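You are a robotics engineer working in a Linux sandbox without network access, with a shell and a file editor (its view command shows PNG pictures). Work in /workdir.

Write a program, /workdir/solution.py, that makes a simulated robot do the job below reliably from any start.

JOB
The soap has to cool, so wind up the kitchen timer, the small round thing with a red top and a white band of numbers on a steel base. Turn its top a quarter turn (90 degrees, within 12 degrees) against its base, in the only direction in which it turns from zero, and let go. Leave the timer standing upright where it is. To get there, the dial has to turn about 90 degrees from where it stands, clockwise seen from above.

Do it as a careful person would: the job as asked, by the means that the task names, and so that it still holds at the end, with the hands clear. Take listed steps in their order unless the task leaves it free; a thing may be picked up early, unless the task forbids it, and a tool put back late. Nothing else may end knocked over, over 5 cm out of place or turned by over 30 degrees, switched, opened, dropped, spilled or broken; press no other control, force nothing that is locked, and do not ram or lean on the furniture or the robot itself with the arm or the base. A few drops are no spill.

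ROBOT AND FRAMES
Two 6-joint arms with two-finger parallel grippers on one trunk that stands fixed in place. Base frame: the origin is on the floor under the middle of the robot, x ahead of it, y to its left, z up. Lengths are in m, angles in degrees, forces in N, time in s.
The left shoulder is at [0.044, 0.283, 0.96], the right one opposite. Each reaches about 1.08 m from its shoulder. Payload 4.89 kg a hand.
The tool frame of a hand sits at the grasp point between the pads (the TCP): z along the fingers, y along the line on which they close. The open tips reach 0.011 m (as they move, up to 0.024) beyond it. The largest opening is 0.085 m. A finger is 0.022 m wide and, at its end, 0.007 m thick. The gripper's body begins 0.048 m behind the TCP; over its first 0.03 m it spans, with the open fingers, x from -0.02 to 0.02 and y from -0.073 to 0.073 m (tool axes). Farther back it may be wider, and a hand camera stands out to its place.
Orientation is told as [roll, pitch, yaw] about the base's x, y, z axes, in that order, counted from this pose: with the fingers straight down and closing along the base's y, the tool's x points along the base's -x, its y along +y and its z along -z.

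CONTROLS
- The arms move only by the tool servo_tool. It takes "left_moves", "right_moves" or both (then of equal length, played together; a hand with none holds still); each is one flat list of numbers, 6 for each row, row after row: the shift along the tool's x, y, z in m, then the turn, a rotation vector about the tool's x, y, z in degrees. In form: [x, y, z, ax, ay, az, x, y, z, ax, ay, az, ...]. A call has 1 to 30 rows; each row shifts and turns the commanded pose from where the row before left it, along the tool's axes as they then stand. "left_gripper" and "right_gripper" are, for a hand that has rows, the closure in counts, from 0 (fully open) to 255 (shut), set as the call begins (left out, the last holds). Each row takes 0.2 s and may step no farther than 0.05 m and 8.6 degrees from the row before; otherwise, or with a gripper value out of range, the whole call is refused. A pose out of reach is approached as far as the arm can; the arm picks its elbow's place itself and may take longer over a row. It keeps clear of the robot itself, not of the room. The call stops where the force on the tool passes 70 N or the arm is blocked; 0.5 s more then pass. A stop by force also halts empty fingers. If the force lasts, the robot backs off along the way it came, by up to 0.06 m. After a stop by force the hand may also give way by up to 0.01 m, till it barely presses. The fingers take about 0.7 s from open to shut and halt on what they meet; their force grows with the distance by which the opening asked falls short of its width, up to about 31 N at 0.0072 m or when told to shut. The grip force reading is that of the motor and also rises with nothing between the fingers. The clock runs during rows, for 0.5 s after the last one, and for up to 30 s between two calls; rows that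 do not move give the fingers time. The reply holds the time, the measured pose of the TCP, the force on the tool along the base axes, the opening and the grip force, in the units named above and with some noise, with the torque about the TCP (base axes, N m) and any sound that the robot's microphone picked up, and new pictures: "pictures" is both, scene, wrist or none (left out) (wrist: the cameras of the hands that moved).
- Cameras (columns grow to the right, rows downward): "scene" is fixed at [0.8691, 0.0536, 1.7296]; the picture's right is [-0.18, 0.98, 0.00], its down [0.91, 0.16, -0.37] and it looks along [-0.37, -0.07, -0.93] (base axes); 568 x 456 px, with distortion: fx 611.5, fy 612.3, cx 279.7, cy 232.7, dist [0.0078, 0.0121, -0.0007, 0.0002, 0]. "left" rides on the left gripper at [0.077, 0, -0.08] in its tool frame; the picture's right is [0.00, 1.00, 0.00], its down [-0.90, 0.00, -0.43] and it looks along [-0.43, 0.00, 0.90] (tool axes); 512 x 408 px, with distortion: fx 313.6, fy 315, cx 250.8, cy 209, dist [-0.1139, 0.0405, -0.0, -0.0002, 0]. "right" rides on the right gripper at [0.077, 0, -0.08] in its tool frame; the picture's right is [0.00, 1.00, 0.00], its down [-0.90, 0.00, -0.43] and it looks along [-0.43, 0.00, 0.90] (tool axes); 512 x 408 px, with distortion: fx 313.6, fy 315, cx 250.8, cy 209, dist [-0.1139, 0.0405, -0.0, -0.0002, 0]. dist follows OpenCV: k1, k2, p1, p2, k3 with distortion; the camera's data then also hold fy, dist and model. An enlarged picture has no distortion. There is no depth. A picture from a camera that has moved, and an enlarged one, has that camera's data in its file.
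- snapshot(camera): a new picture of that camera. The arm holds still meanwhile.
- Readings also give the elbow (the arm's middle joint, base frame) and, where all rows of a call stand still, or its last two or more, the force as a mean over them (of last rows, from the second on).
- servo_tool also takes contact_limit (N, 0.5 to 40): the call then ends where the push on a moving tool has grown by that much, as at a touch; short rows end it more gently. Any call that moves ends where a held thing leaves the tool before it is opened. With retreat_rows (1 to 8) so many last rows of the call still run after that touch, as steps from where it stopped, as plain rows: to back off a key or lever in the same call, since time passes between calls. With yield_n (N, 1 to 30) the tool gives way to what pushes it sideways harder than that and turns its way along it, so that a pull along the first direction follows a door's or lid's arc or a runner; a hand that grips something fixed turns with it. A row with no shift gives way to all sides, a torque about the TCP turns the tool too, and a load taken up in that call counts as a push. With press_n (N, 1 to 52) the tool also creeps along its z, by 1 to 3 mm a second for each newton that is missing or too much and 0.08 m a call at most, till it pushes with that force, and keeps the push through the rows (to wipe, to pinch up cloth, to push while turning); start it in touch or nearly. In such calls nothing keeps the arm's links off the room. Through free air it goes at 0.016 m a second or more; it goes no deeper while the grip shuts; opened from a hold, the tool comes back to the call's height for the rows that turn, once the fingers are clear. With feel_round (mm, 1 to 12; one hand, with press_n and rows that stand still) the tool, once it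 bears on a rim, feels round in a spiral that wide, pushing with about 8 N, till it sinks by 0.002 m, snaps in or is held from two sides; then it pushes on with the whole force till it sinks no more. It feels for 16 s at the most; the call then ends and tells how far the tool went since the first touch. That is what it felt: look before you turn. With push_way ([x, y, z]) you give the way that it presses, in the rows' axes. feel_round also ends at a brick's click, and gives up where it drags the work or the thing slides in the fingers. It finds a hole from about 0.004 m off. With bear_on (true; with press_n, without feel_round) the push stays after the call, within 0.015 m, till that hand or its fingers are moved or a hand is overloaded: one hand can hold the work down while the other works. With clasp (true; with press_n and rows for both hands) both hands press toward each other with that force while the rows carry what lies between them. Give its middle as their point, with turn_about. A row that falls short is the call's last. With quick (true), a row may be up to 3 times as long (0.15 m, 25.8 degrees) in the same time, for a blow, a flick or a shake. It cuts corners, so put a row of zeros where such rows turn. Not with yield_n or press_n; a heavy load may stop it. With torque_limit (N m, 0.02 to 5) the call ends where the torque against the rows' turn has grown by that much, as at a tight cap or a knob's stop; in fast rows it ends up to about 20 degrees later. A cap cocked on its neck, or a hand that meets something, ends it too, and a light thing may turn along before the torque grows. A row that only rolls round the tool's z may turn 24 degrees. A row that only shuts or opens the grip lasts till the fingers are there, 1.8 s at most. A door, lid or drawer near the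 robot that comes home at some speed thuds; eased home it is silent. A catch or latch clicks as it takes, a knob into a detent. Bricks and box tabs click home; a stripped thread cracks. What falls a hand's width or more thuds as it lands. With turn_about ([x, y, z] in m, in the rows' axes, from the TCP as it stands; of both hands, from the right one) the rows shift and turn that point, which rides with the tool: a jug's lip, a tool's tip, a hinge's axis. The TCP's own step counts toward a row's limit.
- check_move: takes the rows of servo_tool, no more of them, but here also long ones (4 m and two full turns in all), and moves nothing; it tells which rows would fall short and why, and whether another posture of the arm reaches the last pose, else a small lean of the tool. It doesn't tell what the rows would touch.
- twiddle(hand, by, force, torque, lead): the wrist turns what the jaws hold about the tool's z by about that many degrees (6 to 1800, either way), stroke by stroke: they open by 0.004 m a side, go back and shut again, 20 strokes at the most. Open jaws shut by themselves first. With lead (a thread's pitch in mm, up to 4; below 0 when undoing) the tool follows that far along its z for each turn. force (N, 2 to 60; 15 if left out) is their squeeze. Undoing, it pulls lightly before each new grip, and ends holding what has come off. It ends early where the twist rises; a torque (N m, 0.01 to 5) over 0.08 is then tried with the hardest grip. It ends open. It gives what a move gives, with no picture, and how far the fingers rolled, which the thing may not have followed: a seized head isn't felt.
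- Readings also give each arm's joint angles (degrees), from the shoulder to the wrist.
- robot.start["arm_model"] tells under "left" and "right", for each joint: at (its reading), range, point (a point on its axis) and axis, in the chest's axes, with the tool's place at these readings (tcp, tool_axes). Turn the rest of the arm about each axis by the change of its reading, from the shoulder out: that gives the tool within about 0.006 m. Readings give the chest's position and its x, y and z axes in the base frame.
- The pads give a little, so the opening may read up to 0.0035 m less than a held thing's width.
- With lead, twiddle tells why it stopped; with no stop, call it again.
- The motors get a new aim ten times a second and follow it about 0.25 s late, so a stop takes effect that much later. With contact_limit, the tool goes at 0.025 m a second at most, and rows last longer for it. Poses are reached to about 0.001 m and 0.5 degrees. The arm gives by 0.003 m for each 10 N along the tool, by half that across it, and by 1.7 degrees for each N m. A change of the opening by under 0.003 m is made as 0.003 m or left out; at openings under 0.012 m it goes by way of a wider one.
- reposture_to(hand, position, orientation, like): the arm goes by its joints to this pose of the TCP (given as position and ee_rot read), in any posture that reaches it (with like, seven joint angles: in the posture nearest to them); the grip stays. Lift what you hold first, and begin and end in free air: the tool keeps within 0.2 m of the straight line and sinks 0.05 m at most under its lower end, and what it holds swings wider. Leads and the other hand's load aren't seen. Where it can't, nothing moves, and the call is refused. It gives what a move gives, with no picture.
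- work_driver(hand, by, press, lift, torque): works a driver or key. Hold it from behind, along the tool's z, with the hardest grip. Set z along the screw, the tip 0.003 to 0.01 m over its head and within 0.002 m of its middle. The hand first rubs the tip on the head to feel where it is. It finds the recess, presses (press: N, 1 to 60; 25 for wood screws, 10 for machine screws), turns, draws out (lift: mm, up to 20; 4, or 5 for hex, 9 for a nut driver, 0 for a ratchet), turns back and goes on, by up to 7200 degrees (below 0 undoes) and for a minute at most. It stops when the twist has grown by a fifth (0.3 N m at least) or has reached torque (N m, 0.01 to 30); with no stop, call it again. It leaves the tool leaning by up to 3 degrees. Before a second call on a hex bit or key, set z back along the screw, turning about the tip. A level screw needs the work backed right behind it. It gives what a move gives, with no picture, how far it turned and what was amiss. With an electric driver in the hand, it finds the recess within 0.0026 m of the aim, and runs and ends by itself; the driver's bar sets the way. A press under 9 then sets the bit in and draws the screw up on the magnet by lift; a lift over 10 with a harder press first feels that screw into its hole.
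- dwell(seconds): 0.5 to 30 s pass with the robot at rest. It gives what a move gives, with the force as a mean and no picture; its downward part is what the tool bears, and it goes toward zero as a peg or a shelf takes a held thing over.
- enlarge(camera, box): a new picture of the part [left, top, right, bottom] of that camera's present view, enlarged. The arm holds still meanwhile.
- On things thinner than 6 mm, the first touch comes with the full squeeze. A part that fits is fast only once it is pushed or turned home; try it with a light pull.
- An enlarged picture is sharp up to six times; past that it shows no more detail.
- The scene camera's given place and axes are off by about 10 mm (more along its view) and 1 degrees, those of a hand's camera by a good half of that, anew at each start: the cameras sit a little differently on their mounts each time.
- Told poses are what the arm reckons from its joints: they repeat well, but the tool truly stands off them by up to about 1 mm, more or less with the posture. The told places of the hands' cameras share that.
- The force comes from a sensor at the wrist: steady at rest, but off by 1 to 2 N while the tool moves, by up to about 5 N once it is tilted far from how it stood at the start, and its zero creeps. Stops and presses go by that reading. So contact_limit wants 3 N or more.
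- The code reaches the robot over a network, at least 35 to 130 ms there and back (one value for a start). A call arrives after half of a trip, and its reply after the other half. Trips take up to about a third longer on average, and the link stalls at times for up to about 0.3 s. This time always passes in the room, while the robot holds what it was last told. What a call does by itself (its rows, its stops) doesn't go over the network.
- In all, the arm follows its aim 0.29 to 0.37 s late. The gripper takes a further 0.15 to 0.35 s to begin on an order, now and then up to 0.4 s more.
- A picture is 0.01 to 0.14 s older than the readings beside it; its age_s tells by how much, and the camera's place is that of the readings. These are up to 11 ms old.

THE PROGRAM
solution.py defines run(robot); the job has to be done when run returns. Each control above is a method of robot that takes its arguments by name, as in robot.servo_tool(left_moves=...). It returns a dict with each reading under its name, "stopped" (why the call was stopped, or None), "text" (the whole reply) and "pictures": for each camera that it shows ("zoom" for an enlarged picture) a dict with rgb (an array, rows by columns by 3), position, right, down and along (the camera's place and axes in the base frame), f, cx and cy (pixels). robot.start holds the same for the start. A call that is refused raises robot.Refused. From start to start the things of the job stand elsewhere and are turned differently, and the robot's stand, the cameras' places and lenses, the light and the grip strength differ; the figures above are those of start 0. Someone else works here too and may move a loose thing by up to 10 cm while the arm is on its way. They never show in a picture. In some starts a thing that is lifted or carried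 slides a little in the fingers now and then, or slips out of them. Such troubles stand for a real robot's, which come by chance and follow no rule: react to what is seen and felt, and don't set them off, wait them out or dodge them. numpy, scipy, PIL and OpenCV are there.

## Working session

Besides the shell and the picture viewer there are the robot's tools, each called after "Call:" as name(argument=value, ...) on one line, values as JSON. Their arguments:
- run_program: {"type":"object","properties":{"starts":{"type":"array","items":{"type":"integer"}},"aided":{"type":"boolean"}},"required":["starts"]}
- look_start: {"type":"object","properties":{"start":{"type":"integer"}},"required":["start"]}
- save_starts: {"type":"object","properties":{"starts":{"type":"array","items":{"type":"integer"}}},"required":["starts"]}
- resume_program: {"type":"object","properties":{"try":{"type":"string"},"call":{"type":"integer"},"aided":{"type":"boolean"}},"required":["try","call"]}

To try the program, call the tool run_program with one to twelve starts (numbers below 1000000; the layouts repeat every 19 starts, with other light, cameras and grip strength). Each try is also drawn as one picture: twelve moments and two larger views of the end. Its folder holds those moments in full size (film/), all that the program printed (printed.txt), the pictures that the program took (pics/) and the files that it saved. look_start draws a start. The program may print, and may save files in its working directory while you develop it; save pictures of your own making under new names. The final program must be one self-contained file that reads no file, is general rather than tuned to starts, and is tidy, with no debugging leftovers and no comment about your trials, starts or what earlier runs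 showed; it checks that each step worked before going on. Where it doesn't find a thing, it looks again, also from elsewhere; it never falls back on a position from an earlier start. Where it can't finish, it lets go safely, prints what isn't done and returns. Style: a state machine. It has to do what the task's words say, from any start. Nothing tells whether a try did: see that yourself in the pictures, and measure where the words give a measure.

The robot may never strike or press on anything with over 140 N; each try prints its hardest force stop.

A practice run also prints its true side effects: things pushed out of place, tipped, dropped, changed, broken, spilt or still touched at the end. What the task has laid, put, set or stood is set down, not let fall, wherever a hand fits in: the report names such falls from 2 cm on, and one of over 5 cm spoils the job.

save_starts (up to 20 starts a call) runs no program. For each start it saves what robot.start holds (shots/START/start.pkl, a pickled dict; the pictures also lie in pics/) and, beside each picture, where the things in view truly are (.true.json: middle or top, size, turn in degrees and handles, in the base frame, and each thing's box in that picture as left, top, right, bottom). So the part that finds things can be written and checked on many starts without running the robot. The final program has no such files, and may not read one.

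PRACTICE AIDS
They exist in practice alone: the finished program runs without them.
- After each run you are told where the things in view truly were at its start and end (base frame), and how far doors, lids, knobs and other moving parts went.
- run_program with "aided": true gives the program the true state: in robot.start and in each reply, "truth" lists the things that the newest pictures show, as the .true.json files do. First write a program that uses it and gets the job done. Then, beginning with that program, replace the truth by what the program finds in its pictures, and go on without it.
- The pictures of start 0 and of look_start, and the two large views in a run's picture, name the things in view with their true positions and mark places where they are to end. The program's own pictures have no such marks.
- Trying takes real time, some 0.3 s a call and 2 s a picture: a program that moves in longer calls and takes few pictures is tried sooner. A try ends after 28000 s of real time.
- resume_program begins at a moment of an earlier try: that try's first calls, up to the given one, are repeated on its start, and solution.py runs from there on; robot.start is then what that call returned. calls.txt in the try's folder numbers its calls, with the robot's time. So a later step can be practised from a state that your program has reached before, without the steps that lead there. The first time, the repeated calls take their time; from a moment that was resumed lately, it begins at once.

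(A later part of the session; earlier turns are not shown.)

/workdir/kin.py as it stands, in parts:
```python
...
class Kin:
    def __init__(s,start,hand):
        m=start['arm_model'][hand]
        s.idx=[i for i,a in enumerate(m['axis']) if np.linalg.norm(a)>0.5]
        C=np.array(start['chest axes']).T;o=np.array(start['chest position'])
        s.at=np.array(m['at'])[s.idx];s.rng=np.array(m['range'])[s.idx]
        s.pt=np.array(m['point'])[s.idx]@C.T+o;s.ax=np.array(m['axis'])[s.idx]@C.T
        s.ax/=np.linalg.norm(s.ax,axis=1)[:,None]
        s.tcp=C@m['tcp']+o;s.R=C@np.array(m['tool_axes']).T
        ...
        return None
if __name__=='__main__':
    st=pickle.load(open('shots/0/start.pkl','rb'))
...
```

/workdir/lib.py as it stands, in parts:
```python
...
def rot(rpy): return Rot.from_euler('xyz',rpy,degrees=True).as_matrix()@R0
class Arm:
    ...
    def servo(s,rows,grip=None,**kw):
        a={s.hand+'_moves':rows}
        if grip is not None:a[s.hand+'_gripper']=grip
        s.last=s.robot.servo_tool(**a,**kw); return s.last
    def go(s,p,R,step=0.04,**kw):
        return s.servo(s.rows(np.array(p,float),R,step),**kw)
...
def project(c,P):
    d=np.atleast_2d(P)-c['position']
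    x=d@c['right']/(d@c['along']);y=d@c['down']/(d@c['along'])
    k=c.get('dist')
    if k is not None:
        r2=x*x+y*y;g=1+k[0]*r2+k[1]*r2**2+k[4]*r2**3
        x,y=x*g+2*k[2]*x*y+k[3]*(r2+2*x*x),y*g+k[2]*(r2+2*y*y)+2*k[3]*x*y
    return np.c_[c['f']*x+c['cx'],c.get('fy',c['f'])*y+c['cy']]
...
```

View /workdir/m.png

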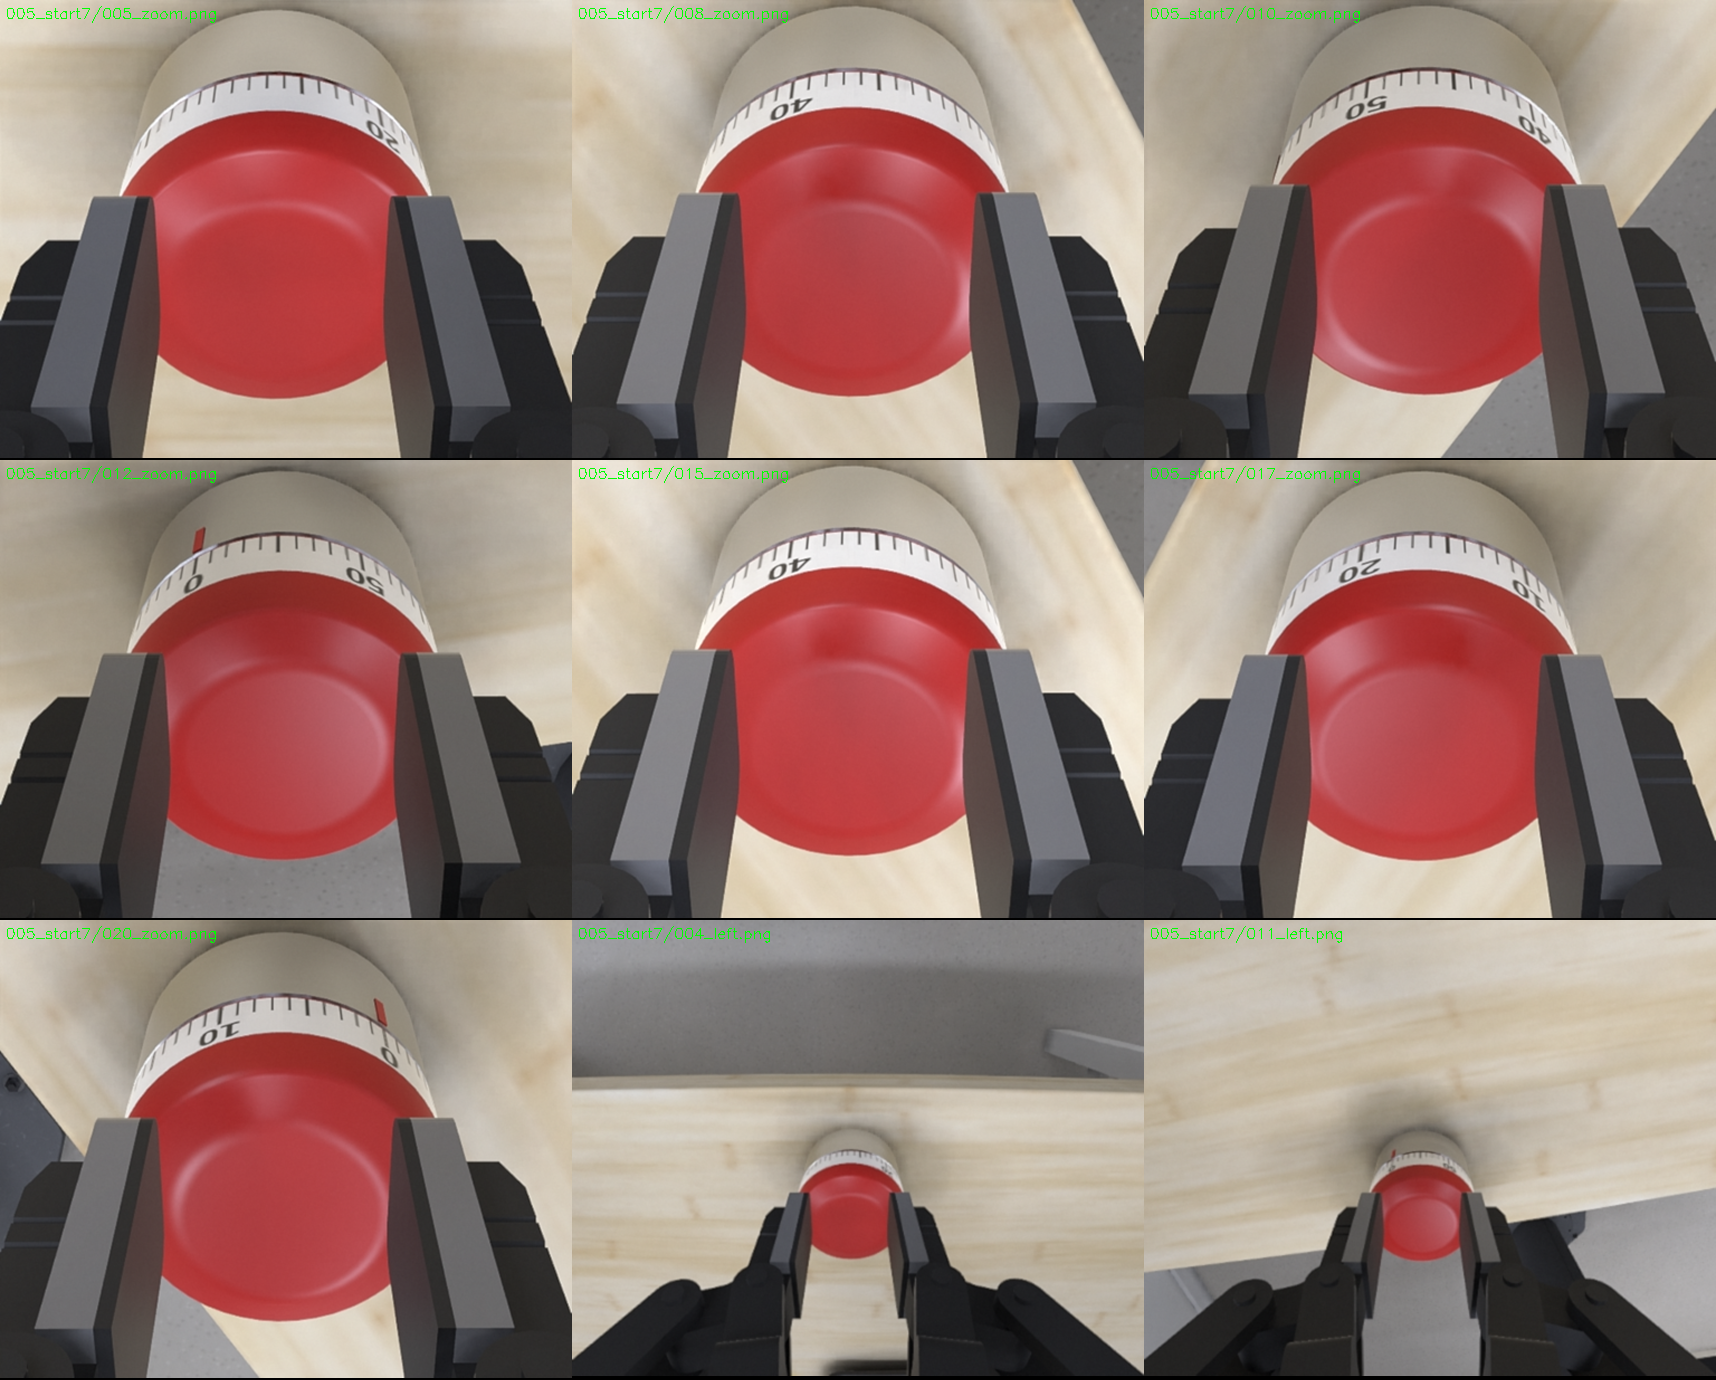

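```bash
cd /workdir; cat > geo.py <<'E'
import json,cv2,numpy as np
from scipy.optimize import least_squares
from scipy.spatial.transform import Rotation as Rot
def load(f):
    c=json.load(open(f.replace('.png','.json')))
    c={k:(np.array(v) if isinstance(v,list) else v) for k,v in c.items()}
    c['rgb']=cv2.imread(f)[:,:,::-1].copy();return c
def redness(rgb):
    a=rgb.astype(np.float32)
    return (a[...,0]-np.maximum(a[...,1],a[...,2]))/(a[...,0]+10)
if __name__=='__main__':
    P='runs/002_start0/pics/'
    pics=[load(P+n+'.png') for n in ('002_zoom','004_zoom','007_zoom','008_right','001_right','003_right','015_right')]
    A=np.linspace(0,2*np.pi,72,endpoint=False);D=np.c_[np.cos(A),np.sin(A)]
    T=np.linspace(0,2*np.pi,180,endpoint=False)
    obs=[]
    for c in pics:
        m=(redness(c['rgb'])>0.28).astype(np.uint8)
        m=cv2.morphologyEx(m,cv2.MORPH_OPEN,np.ones((3,3)))
        cs,_=cv2.findContours(m,cv2.RETR_EXTERNAL,cv2.CHAIN_APPROX_NONE)
        cs=[k for k in cs if cv2.contourArea(k)>1000]
        k=min(cs,key=lambda k:abs(k[:,0,0].mean()-256))[:,0].astype(float)
        K=np.array([[c['f'],0,c['cx']],[0,c.get('fy',c['f']),c['cy']],[0,0,1]])
        u=cv2.undistortPoints(k[:,None],K,c.get('dist',np.zeros(5)).astype(float))[:,0]
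        obs.append((u@D.T).max(0)+0.5/c['f'])
    def res(v):
        out=[]
        for c,o,cen in zip(pics,obs,[(0.748,0.021)]*6+[(0.748,0.020)]):
            M=np.array([c['right'],c['down'],c['along']])
            pts=np.vstack([np.c_[cen[0]+v[11]+r*np.cos(T),cen[1]+r*np.sin(T),np.full(len(T),z)] for r,z in ((v[0],v[1]),(v[0],v[2]),(v[3],0.962+v[4]))])
            q=Rot.from_rotvec(v[8:11]).apply((pts-c['position'])@M.T-v[5:8])
            out.append(((q[:,:2]/q[:,2:])@D.T).max(0)-o)
        return np.r_[np.concatenate(out)*313,v[11]*1000,v[4]*3000]
    s=least_squares(res,[0.031,0.951,0.953,0.021,0,0,0,0,0,0,0,0],x_scale=0.001,loss='soft_l1',f_scale=0.3)
    print(np.round(s.x*1000,2),np.sqrt((s.fun[:-2].reshape(7,-1)**2).mean(1)))
    v=s.x
    from lib import project
    outs=[]
    for c in pics[:3]:
        M=np.array([c['right'],c['down'],c['along']])
        c['position']=c['position']+v[5:8]@M
        c['right'],c['down'],c['along']=Rot.from_rotvec(v[8:11]).as_matrix()@M
        az=np.radians(np.arange(110,250,0.25));zs=np.arange(0.956,0.915,-0.000125)
        G=np.stack([0.748+v[11]+v[0]*np.cos(az)[None]+0*zs[:,None],0.021+v[0]*np.sin(az)[None]+0*zs[:,None],zs[:,None]+0*az[None]],-1)
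        u=project(c,G.reshape(-1,3)).reshape(*G.shape[:2],2).astype(np.float32)
        im=cv2.remap(c['rgb'][:,:,::-1],u[...,0],u[...,1],cv2.INTER_LINEAR)
        for z in range(920,956,5):
            y=int((956-z)*8);cv2.line(im,(0,y),(20,y),(255,0,0));cv2.putText(im,str(z),(22,y+4),0,0.4,(255,0,0))
        outs.append(im)
    cv2.imwrite('m.png',np.hstack(outs))
E
python3 geo.py
```

```text
[ 3.1070e+01  9.5017e+02  9.5108e+02  2.7830e+01 -3.2200e+00  2.5000e+00
 -3.1600e+00 -3.0400e+00  1.8380e+01  1.1780e+01 -6.2600e+00 -8.0000e-02] [0.23165399 0.81138905 0.24457618 0.25175899 0.53504365 0.76646423
 0.68921759]
```

View /workdir/m.png

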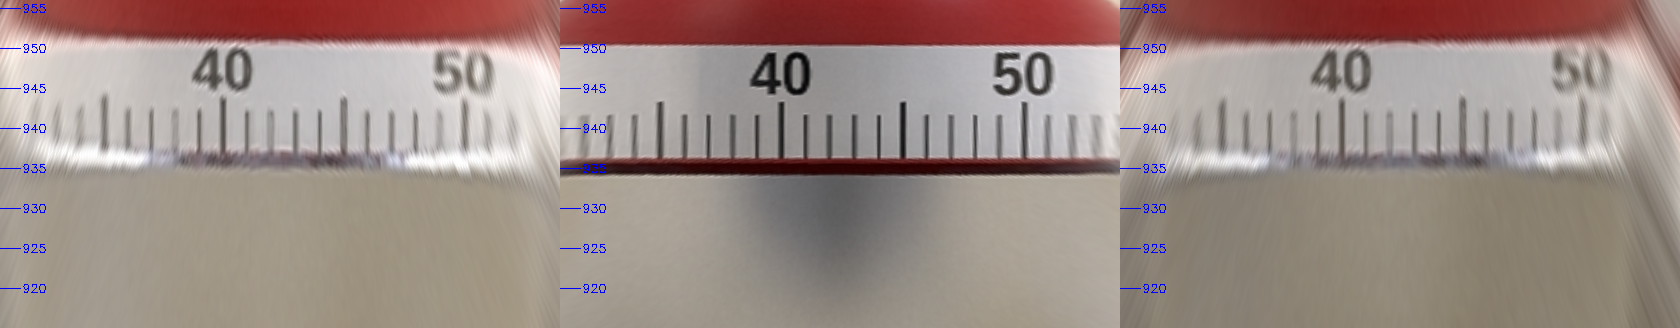

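```bash
cd /workdir; sed -e 's/((v\[0\],v\[1\]),(v\[0\],v\[2\]),(v\[3\],0.962+v\[4\]))/((v[0],v[1]),(v[0],v[2]),(v[3],0.962+v[4]),(v[12],0.962))/' -e 's/v\[4\]\*3000\]/v[4]*0]/' -e 's/\[0.031,0.951,0.953,0.021,0,0,0,0,0,0,0,0\]/[0.031,0.950,0.952,0.028,-0.004,0,0,0,0,0,0,0,0.02]/' geo.py > geo2.py; python3 geo2.py
cat > exp5.py <<'E'
def T(r):
    d={t['name']:t for t in r['truth']}
    return d['dial'],d.get('kitchen timer',{})
def run(robot):
    c=np.array(T(robot.start)[0]['centre'])
    h='left' if c[1]>0 else 'right'
    a=Arm(robot,h)
    az=np.degrees(np.arctan2(c[1]-(0.42 if h=='left' else -0.42),c[0]-0.06))
    far=np.hypot(c[1]-(0.42 if h=='left' else -0.42),c[0]-0.06)>0.86
    def pose(xy,z,tilt,yaw):
        R=rot([0,-tilt,yaw]);return np.array([*xy,z])-R@np.array([0.011 if tilt else 0,0,0.024]),R
    cases=[(0,26,185,(0,0)),(0,26,185,(0.003,0)),(30,26,185,(0,0)),(30,26,172,(0,0)),(45,26,178,(0,0.003))]
    if far:cases=[(30,26,185,(0,0)),(30,26,172,(0,0)),(30,20,178,(0,0)),(45,26,178,(0,0.003))]
    a.go(*pose(c[:2],1.05,30,az+45),pictures='wrist')
    for k,(tilt,F,g,off) in enumerate(cases):
        sgn=1 if k<3 else -1
        xy=np.array(T(a.last)[0]['centre'][:2])+off
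        a.go(*pose(xy,0.985,tilt,az+45*sgn),grip=g,pictures='wrist')
        d0,b0=T(a.last);xy=np.array(d0['centre'][:2])+off
        a.go(*pose(xy,0.972,tilt,az+45*sgn))
        r=a.go(*pose(xy,0.952,tilt,az+45*sgn),step=0.005,contact_limit=4)
        p,R=a.pose();tip=np.array([0.011 if tilt else 0,0,0.024]);z0=(p+R@tip)[2]
        down=R.T@[0,0,-1]
        rows=[0]*6*7+[0,0,0,*map(float,down*5*sgn)]*18+[0]*12
        r=a.servo(rows,press_n=F,push_way=[float(x) for x in down],turn_about=[float(x) for x in R.T@(np.array([*xy,z0])-p)],pictures='wrist')
        d1,b1=T(r);p,R=a.pose()
        print(h,tilt,F,g,off,'touch %.4f'%z0,'end',np.round(p+R@tip-[*xy,0],4),r[h+'_ee_rot'],'gap',r[h+'_finger_gap'],'F',r[h+'_ft_force'],'dial %.1f'%(d1['now']-d0['now']),'base',b1.get('yaw',0)-b0.get('yaw',0),np.round(np.array(d1['centre'])-d0['centre'],3),r['stopped'])
        a.go(p+[0,0,0.025],R)
E
cat lib.py exp5.py > solution.py
```

```text
[ 3.0990e+01  9.4960e+02  9.5031e+02  2.8070e+01 -4.3500e+00  2.4900e+00
 -3.2900e+00 -1.9700e+00  1.7860e+01  1.1750e+01 -6.3000e+00 -9.0000e-02
  1.7150e+01] [0.20434265 0.32104296 0.24145713 0.29658965 0.52593436 0.5147736
 0.66093489]
```

Call:
run_program(starts=[2,8,12,18,5], aided=true)

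```text
start 2: the program ran to its end; ended at 64 s after 26 calls; force stops 0; side effects: none; picture: runs/006_start2/film.png
truly, at the start (base frame, m): dial middle [0.727, -0.338, 0.948], turned to 0.0 degrees (shut 0.0, open 355.0); kitchen timer middle [0.727, -0.338, 0.917], turned 7.0 degrees
truly, at the end (base frame, m): dial middle [0.729, -0.338, 0.948], turned to 91.9 degrees (shut 0.0, open 355.0); kitchen timer middle [0.729, -0.338, 0.917], turned 6.0 degrees; soap mould middle [0.955, -0.425, 0.914], turned -90.0 degrees; glass measuring jug middle [1.021, -0.169, 0.954], turned 106.0 degrees; stirring spoon middle [1.051, -0.151, 0.965], turned 168.0 degrees; lemongrass oil bottle middle [1.124, -0.188, 0.939], turned -80.0 degrees
truly, parts that move: dial turns from 0 (shut) to 355 (open) degrees: 0 at the start, 0 to 260.9 on the way, 91.9 at the end
right 0 26 185 (0, 0) touch 0.9607 end [ 0.000e+00 -3.000e-04  9.602e-01] [0.0, 0.0, -37.8] gap 0.0239 F [-5.0, -0.2, 26.4] dial 89.4 base 0.0 [0. 0. 0.] None
right 0 26 185 (0.003, 0) touch 0.9608 end [ 2.000e-04 -4.000e-04  9.599e-01] [0.1, -0.4, -38.0] gap 0.0232 F [-4.1, -2.8, 26.3] dial 84.9 base -2.0 [0.001 0.    0.   ] None
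right 30 26 185 (0, 0) touch 0.9610 end [-2.0e-04  6.0e-04  9.6e-01] [-0.2, -30.2, -37.8] gap 0.0228 F [-6.1, 0.6, 25.9] dial 87.8 base 0.0 [0.    0.001 0.   ] None
right 30 26 172 (0, 0) touch 0.9602 end [-3.000e-04  7.000e-04  9.601e-01] [-0.3, -31.3, 51.8] gap 0.026 F [-4.3, 3.3, 25.3] dial -86.5 base 0.0 [ 0.    -0.001  0.   ] None
right 45 26 178 (0, 0.003) touch 0.9603 end [-2.000e-04 -7.000e-04  9.602e-01] [-0.1, -45.3, 52.3] gap 0.0253 F [-7.4, 0.4, 26.4] dial -81.6 base 1.0 [0.001 0.    0.   ] None

start 8: the program ran to its end; ended at 63 s after 26 calls; force stops 0; side effects: none; picture: runs/006_start8/film.png
truly, at the start (base frame, m): dial middle [0.681, -0.212, 0.948], turned to 0.0 degrees (shut 0.0, open 355.0); kitchen timer middle [0.681, -0.212, 0.917], turned -143.0 degrees
truly, at the end (base frame, m): dial middle [0.685, -0.211, 0.948], turned to 105.1 degrees (shut 0.0, open 355.0); kitchen timer middle [0.685, -0.211, 0.917], turned -143.0 degrees; glass measuring jug middle [1.021, -0.119, 0.954], turned 106.0 degrees
truly, parts that move: dial turns from 0 (shut) to 355 (open) degrees: 0 at the start, 0 to 263.1 on the way, 105.1 at the end
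right 0 26 185 (0, 0) touch 0.9616 end [ 1.90e-03 -5.00e-04  9.61e-01] [0.2, -0.2, -26.4] gap 0.0204 F [-1.3, -0.9, 26.3] dial 89.4 base 0.0 [0.001 0.    0.   ] None
right 0 26 185 (0.003, 0) touch 0.9615 end [ 7.000e-04 -7.000e-04  9.598e-01] [-0.4, -0.3, -26.5] gap 0.0264 F [-3.8, -1.3, 24.4] dial 87.8 base -2.0 [0.001 0.001 0.   ] None
right 30 26 185 (0, 0) touch 0.9613 end [ 5.000e-04 -9.000e-04  9.608e-01] [0.3, -30.4, -26.3] gap 0.0207 F [1.8, -5.0, 25.5] dial 87.1 base 0.0 [0. 0. 0.] None
right 30 26 172 (0, 0) touch 0.9612 end [3.000e-04 1.200e-03 9.602e-01] [0.2, -30.6, 63.5] gap 0.026 F [-5.7, 2.8, 26.3] dial -81.4 base 0.0 [0. 0. 0.] None
right 45 26 178 (0, 0.003) touch 0.9613 end [-1.300e-03 -9.000e-04  9.607e-01] [-0.3, -46.1, 63.7] gap 0.024 F [-6.0, 1.7, 25.8] dial -75.6 base 2.0 [0.001 0.    0.   ] None

start 12: the program ran to its end; ended at 49 s after 21 calls; force stops 0; side effects: none; picture: runs/006_start12/film.png
truly, at the start (base frame, m): dial middle [0.911, 0.039, 0.948], turned to 0.0 degrees (shut 0.0, open 355.0)
truly, at the end (base frame, m): dial middle [0.912, 0.038, 0.948], turned to 182.7 degrees (shut 0.0, open 355.0); kitchen timer middle [0.912, 0.038, 0.917], turned 167.0 degrees; glass measuring jug middle [1.071, -0.119, 0.954], turned 106.0 degrees; kitchen scale tare button middle [0.974, 0.28, 0.919], slid to -0.0 (shut 0.0, open 0.002); small dish middle [1.162, 0.063, 0.916], turned -90.0 degrees; teaspoon middle [1.1, 0.175, 0.907], turned 5.0 degrees; kitchen scale middle [1.06, 0.335, 0.909], turned -90.0 degrees; wooden spatula middle [1.285, -0.07, 0.906], turned -88.0 degrees; melting jug middle [1.31, 0.18, 0.972], turned -60.0 degrees; soap mould middle [1.005, -0.375, 0.914], turned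 -90.0 degrees
truly, parts that move: dial turns from 0 (shut) to 355 (open) degrees: 0 at the start, 0 to 267 on the way, 182.7 at the end; kitchen scale tare button slides from 0 (shut) to 2 (open) mm: -0 at the start, -0 to -0 on the way, -0 at the end
left 30 26 185 (0, 0) touch 0.9618 end [ 2.000e-04 -1.000e-03  9.615e-01] [0.1, -31.1, -69.4] gap 0.0241 F [-1.6, -1.2, 27.0] dial 89.8 base 0.0 [0. 0. 0.] None
left 30 26 172 (0, 0) touch 0.9617 end [ 3.000e-04 -6.000e-04  9.611e-01] [0.2, -31.3, -69.3] gap 0.028 F [-2.3, 0.3, 26.1] dial 89.3 base 0.0 [0. 0. 0.] None
left 30 20 178 (0, 0) touch 0.9620 end [4.000e-04 2.000e-04 9.615e-01] [0.1, -31.0, -69.2] gap 0.0234 F [-2.0, -0.3, 21.8] dial 89.1 base 0.0 [0. 0. 0.] None
left 45 26 178 (0, 0.003) touch 0.9618 end [-0.0017 -0.0025  0.9615] [-0.6, -46.5, 21.1] gap 0.0234 F [-4.0, -2.8, 26.9] dial -83.9 base 1.0 [ 0.001 -0.001  0.   ] None

start 18: the program ran to its end; ended at 53 s after 21 calls; force stops 0; side effects: none; picture: runs/006_start18/film.png
truly, at the start (base frame, m): dial middle [0.9, -0.096, 0.948], turned to 0.0 degrees (shut 0.0, open 355.0)
truly, at the end (base frame, m): dial middle [0.902, -0.095, 0.948], turned to 177.3 degrees (shut 0.0, open 355.0); kitchen timer middle [0.902, -0.095, 0.917], turned -176.0 degrees; glass measuring jug middle [1.121, -0.119, 0.954], turned 106.0 degrees; small dish middle [1.212, 0.063, 0.916], turned -90.0 degrees; teaspoon middle [1.15, 0.175, 0.907], turned 5.0 degrees; kitchen scale tare button middle [1.024, 0.28, 0.919], slid to -0.0 (shut 0.0, open 0.002)
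truly, parts that move: dial turns from 0 (shut) to 355 (open) degrees: 0 at the start, 0 to 262.5 on the way, 177.3 at the end; kitchen scale tare button slides from 0 (shut) to 2 (open) mm: -0 at the start, -0 to -0 on the way, -0 at the end
right 30 26 185 (0, 0) touch 0.9617 end [8.000e-04 4.000e-04 9.611e-01] [0.1, -31.3, -23.7] gap 0.0212 F [-0.1, 0.3, 27.0] dial 87.6 base -1.0 [0. 0. 0.] None
right 30 26 172 (0, 0) touch 0.9616 end [ 7.000e-04 -6.000e-04  9.609e-01] [0.3, -30.8, -24.1] gap 0.0274 F [-1.6, -3.4, 25.4] dial 87.2 base 0.0 [0. 0. 0.] None
right 30 20 178 (0, 0) touch 0.9616 end [ 1.200e-03 -3.000e-04  9.613e-01] [0.2, -30.8, -24.0] gap 0.0256 F [0.9, -0.6, 19.9] dial 88.8 base 0.0 [0. 0. 0.] None
right 45 26 178 (0, 0.003) touch 0.9617 end [-5.000e-04 -2.100e-03  9.611e-01] [-0.9, -46.1, 66.7] gap 0.0263 F [-4.1, -2.5, 27.7] dial -84.6 base 3.0 [0.002 0.001 0.   ] None

start 5: the program ran to its end; ended at 65 s after 26 calls; force stops 0; side effects: none; picture: runs/006_start5/film.png
truly, at the start (base frame, m): dial middle [0.739, 0.26, 0.948], turned to 0.0 degrees (shut 0.0, open 355.0); kitchen timer middle [0.739, 0.26, 0.917], turned 99.0 degrees
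truly, at the end (base frame, m): dial middle [0.741, 0.263, 0.948], turned to 84.2 degrees (shut 0.0, open 355.0); kitchen timer middle [0.741, 0.263, 0.917], turned 95.0 degrees; kitchen scale tare button middle [0.974, 0.28, 0.919], slid to -0.0 (shut 0.0, open 0.002); kitchen scale middle [1.06, 0.335, 0.909], turned -90.0 degrees; teaspoon middle [1.1, 0.175, 0.907], turned 5.0 degrees
truly, parts that move: dial turns from 0 (shut) to 355 (open) degrees: 0 at the start, 0 to 253.2 on the way, 84.2 at the end; kitchen scale tare button slides from 0 (shut) to 2 (open) mm: -0 at the start, -0 to -0 on the way, -0 at the end; microwave start button slides from 0 (shut) to 2 (open) mm: -0 at the start, -0 to -0 on the way, -0 at the end
left 0 26 185 (0, 0) touch 0.9622 end [ 5.000e-04 -7.000e-04  9.618e-01] [0.3, -0.2, -57.8] gap 0.0213 F [-0.7, 0.9, 25.9] dial 88.6 base 0.0 [0. 0. 0.] None
left 0 26 185 (0.003, 0) touch 0.9622 end [-1.10e-03 -5.00e-04  9.62e-01] [0.4, 0.0, -58.0] gap 0.0208 F [-4.9, -3.8, 25.9] dial 81.7 base -5.0 [0.001 0.002 0.   ] None
left 30 26 185 (0, 0) touch 0.9622 end [ 6.000e-04 -6.000e-04  9.616e-01] [0.2, -30.2, -58.2] gap 0.02 F [-3.5, -2.4, 26.0] dial 84.0 base -1.0 [0. 0. 0.] None
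left 30 26 172 (0, 0) touch 0.9619 end [5.000e-04 6.000e-04 9.613e-01] [-0.1, -31.5, 31.3] gap 0.0283 F [2.1, 1.4, 28.2] dial -89.4 base 0.0 [0. 0. 0.] None
left 45 26 178 (0, 0.003) touch 0.9621 end [-8.000e-04 -1.300e-03  9.615e-01] [-0.6, -46.3, 31.8] gap 0.0231 F [-3.0, -3.6, 26.4] dial -78.7 base 2.0 [0.001 0.001 0.   ] None
```

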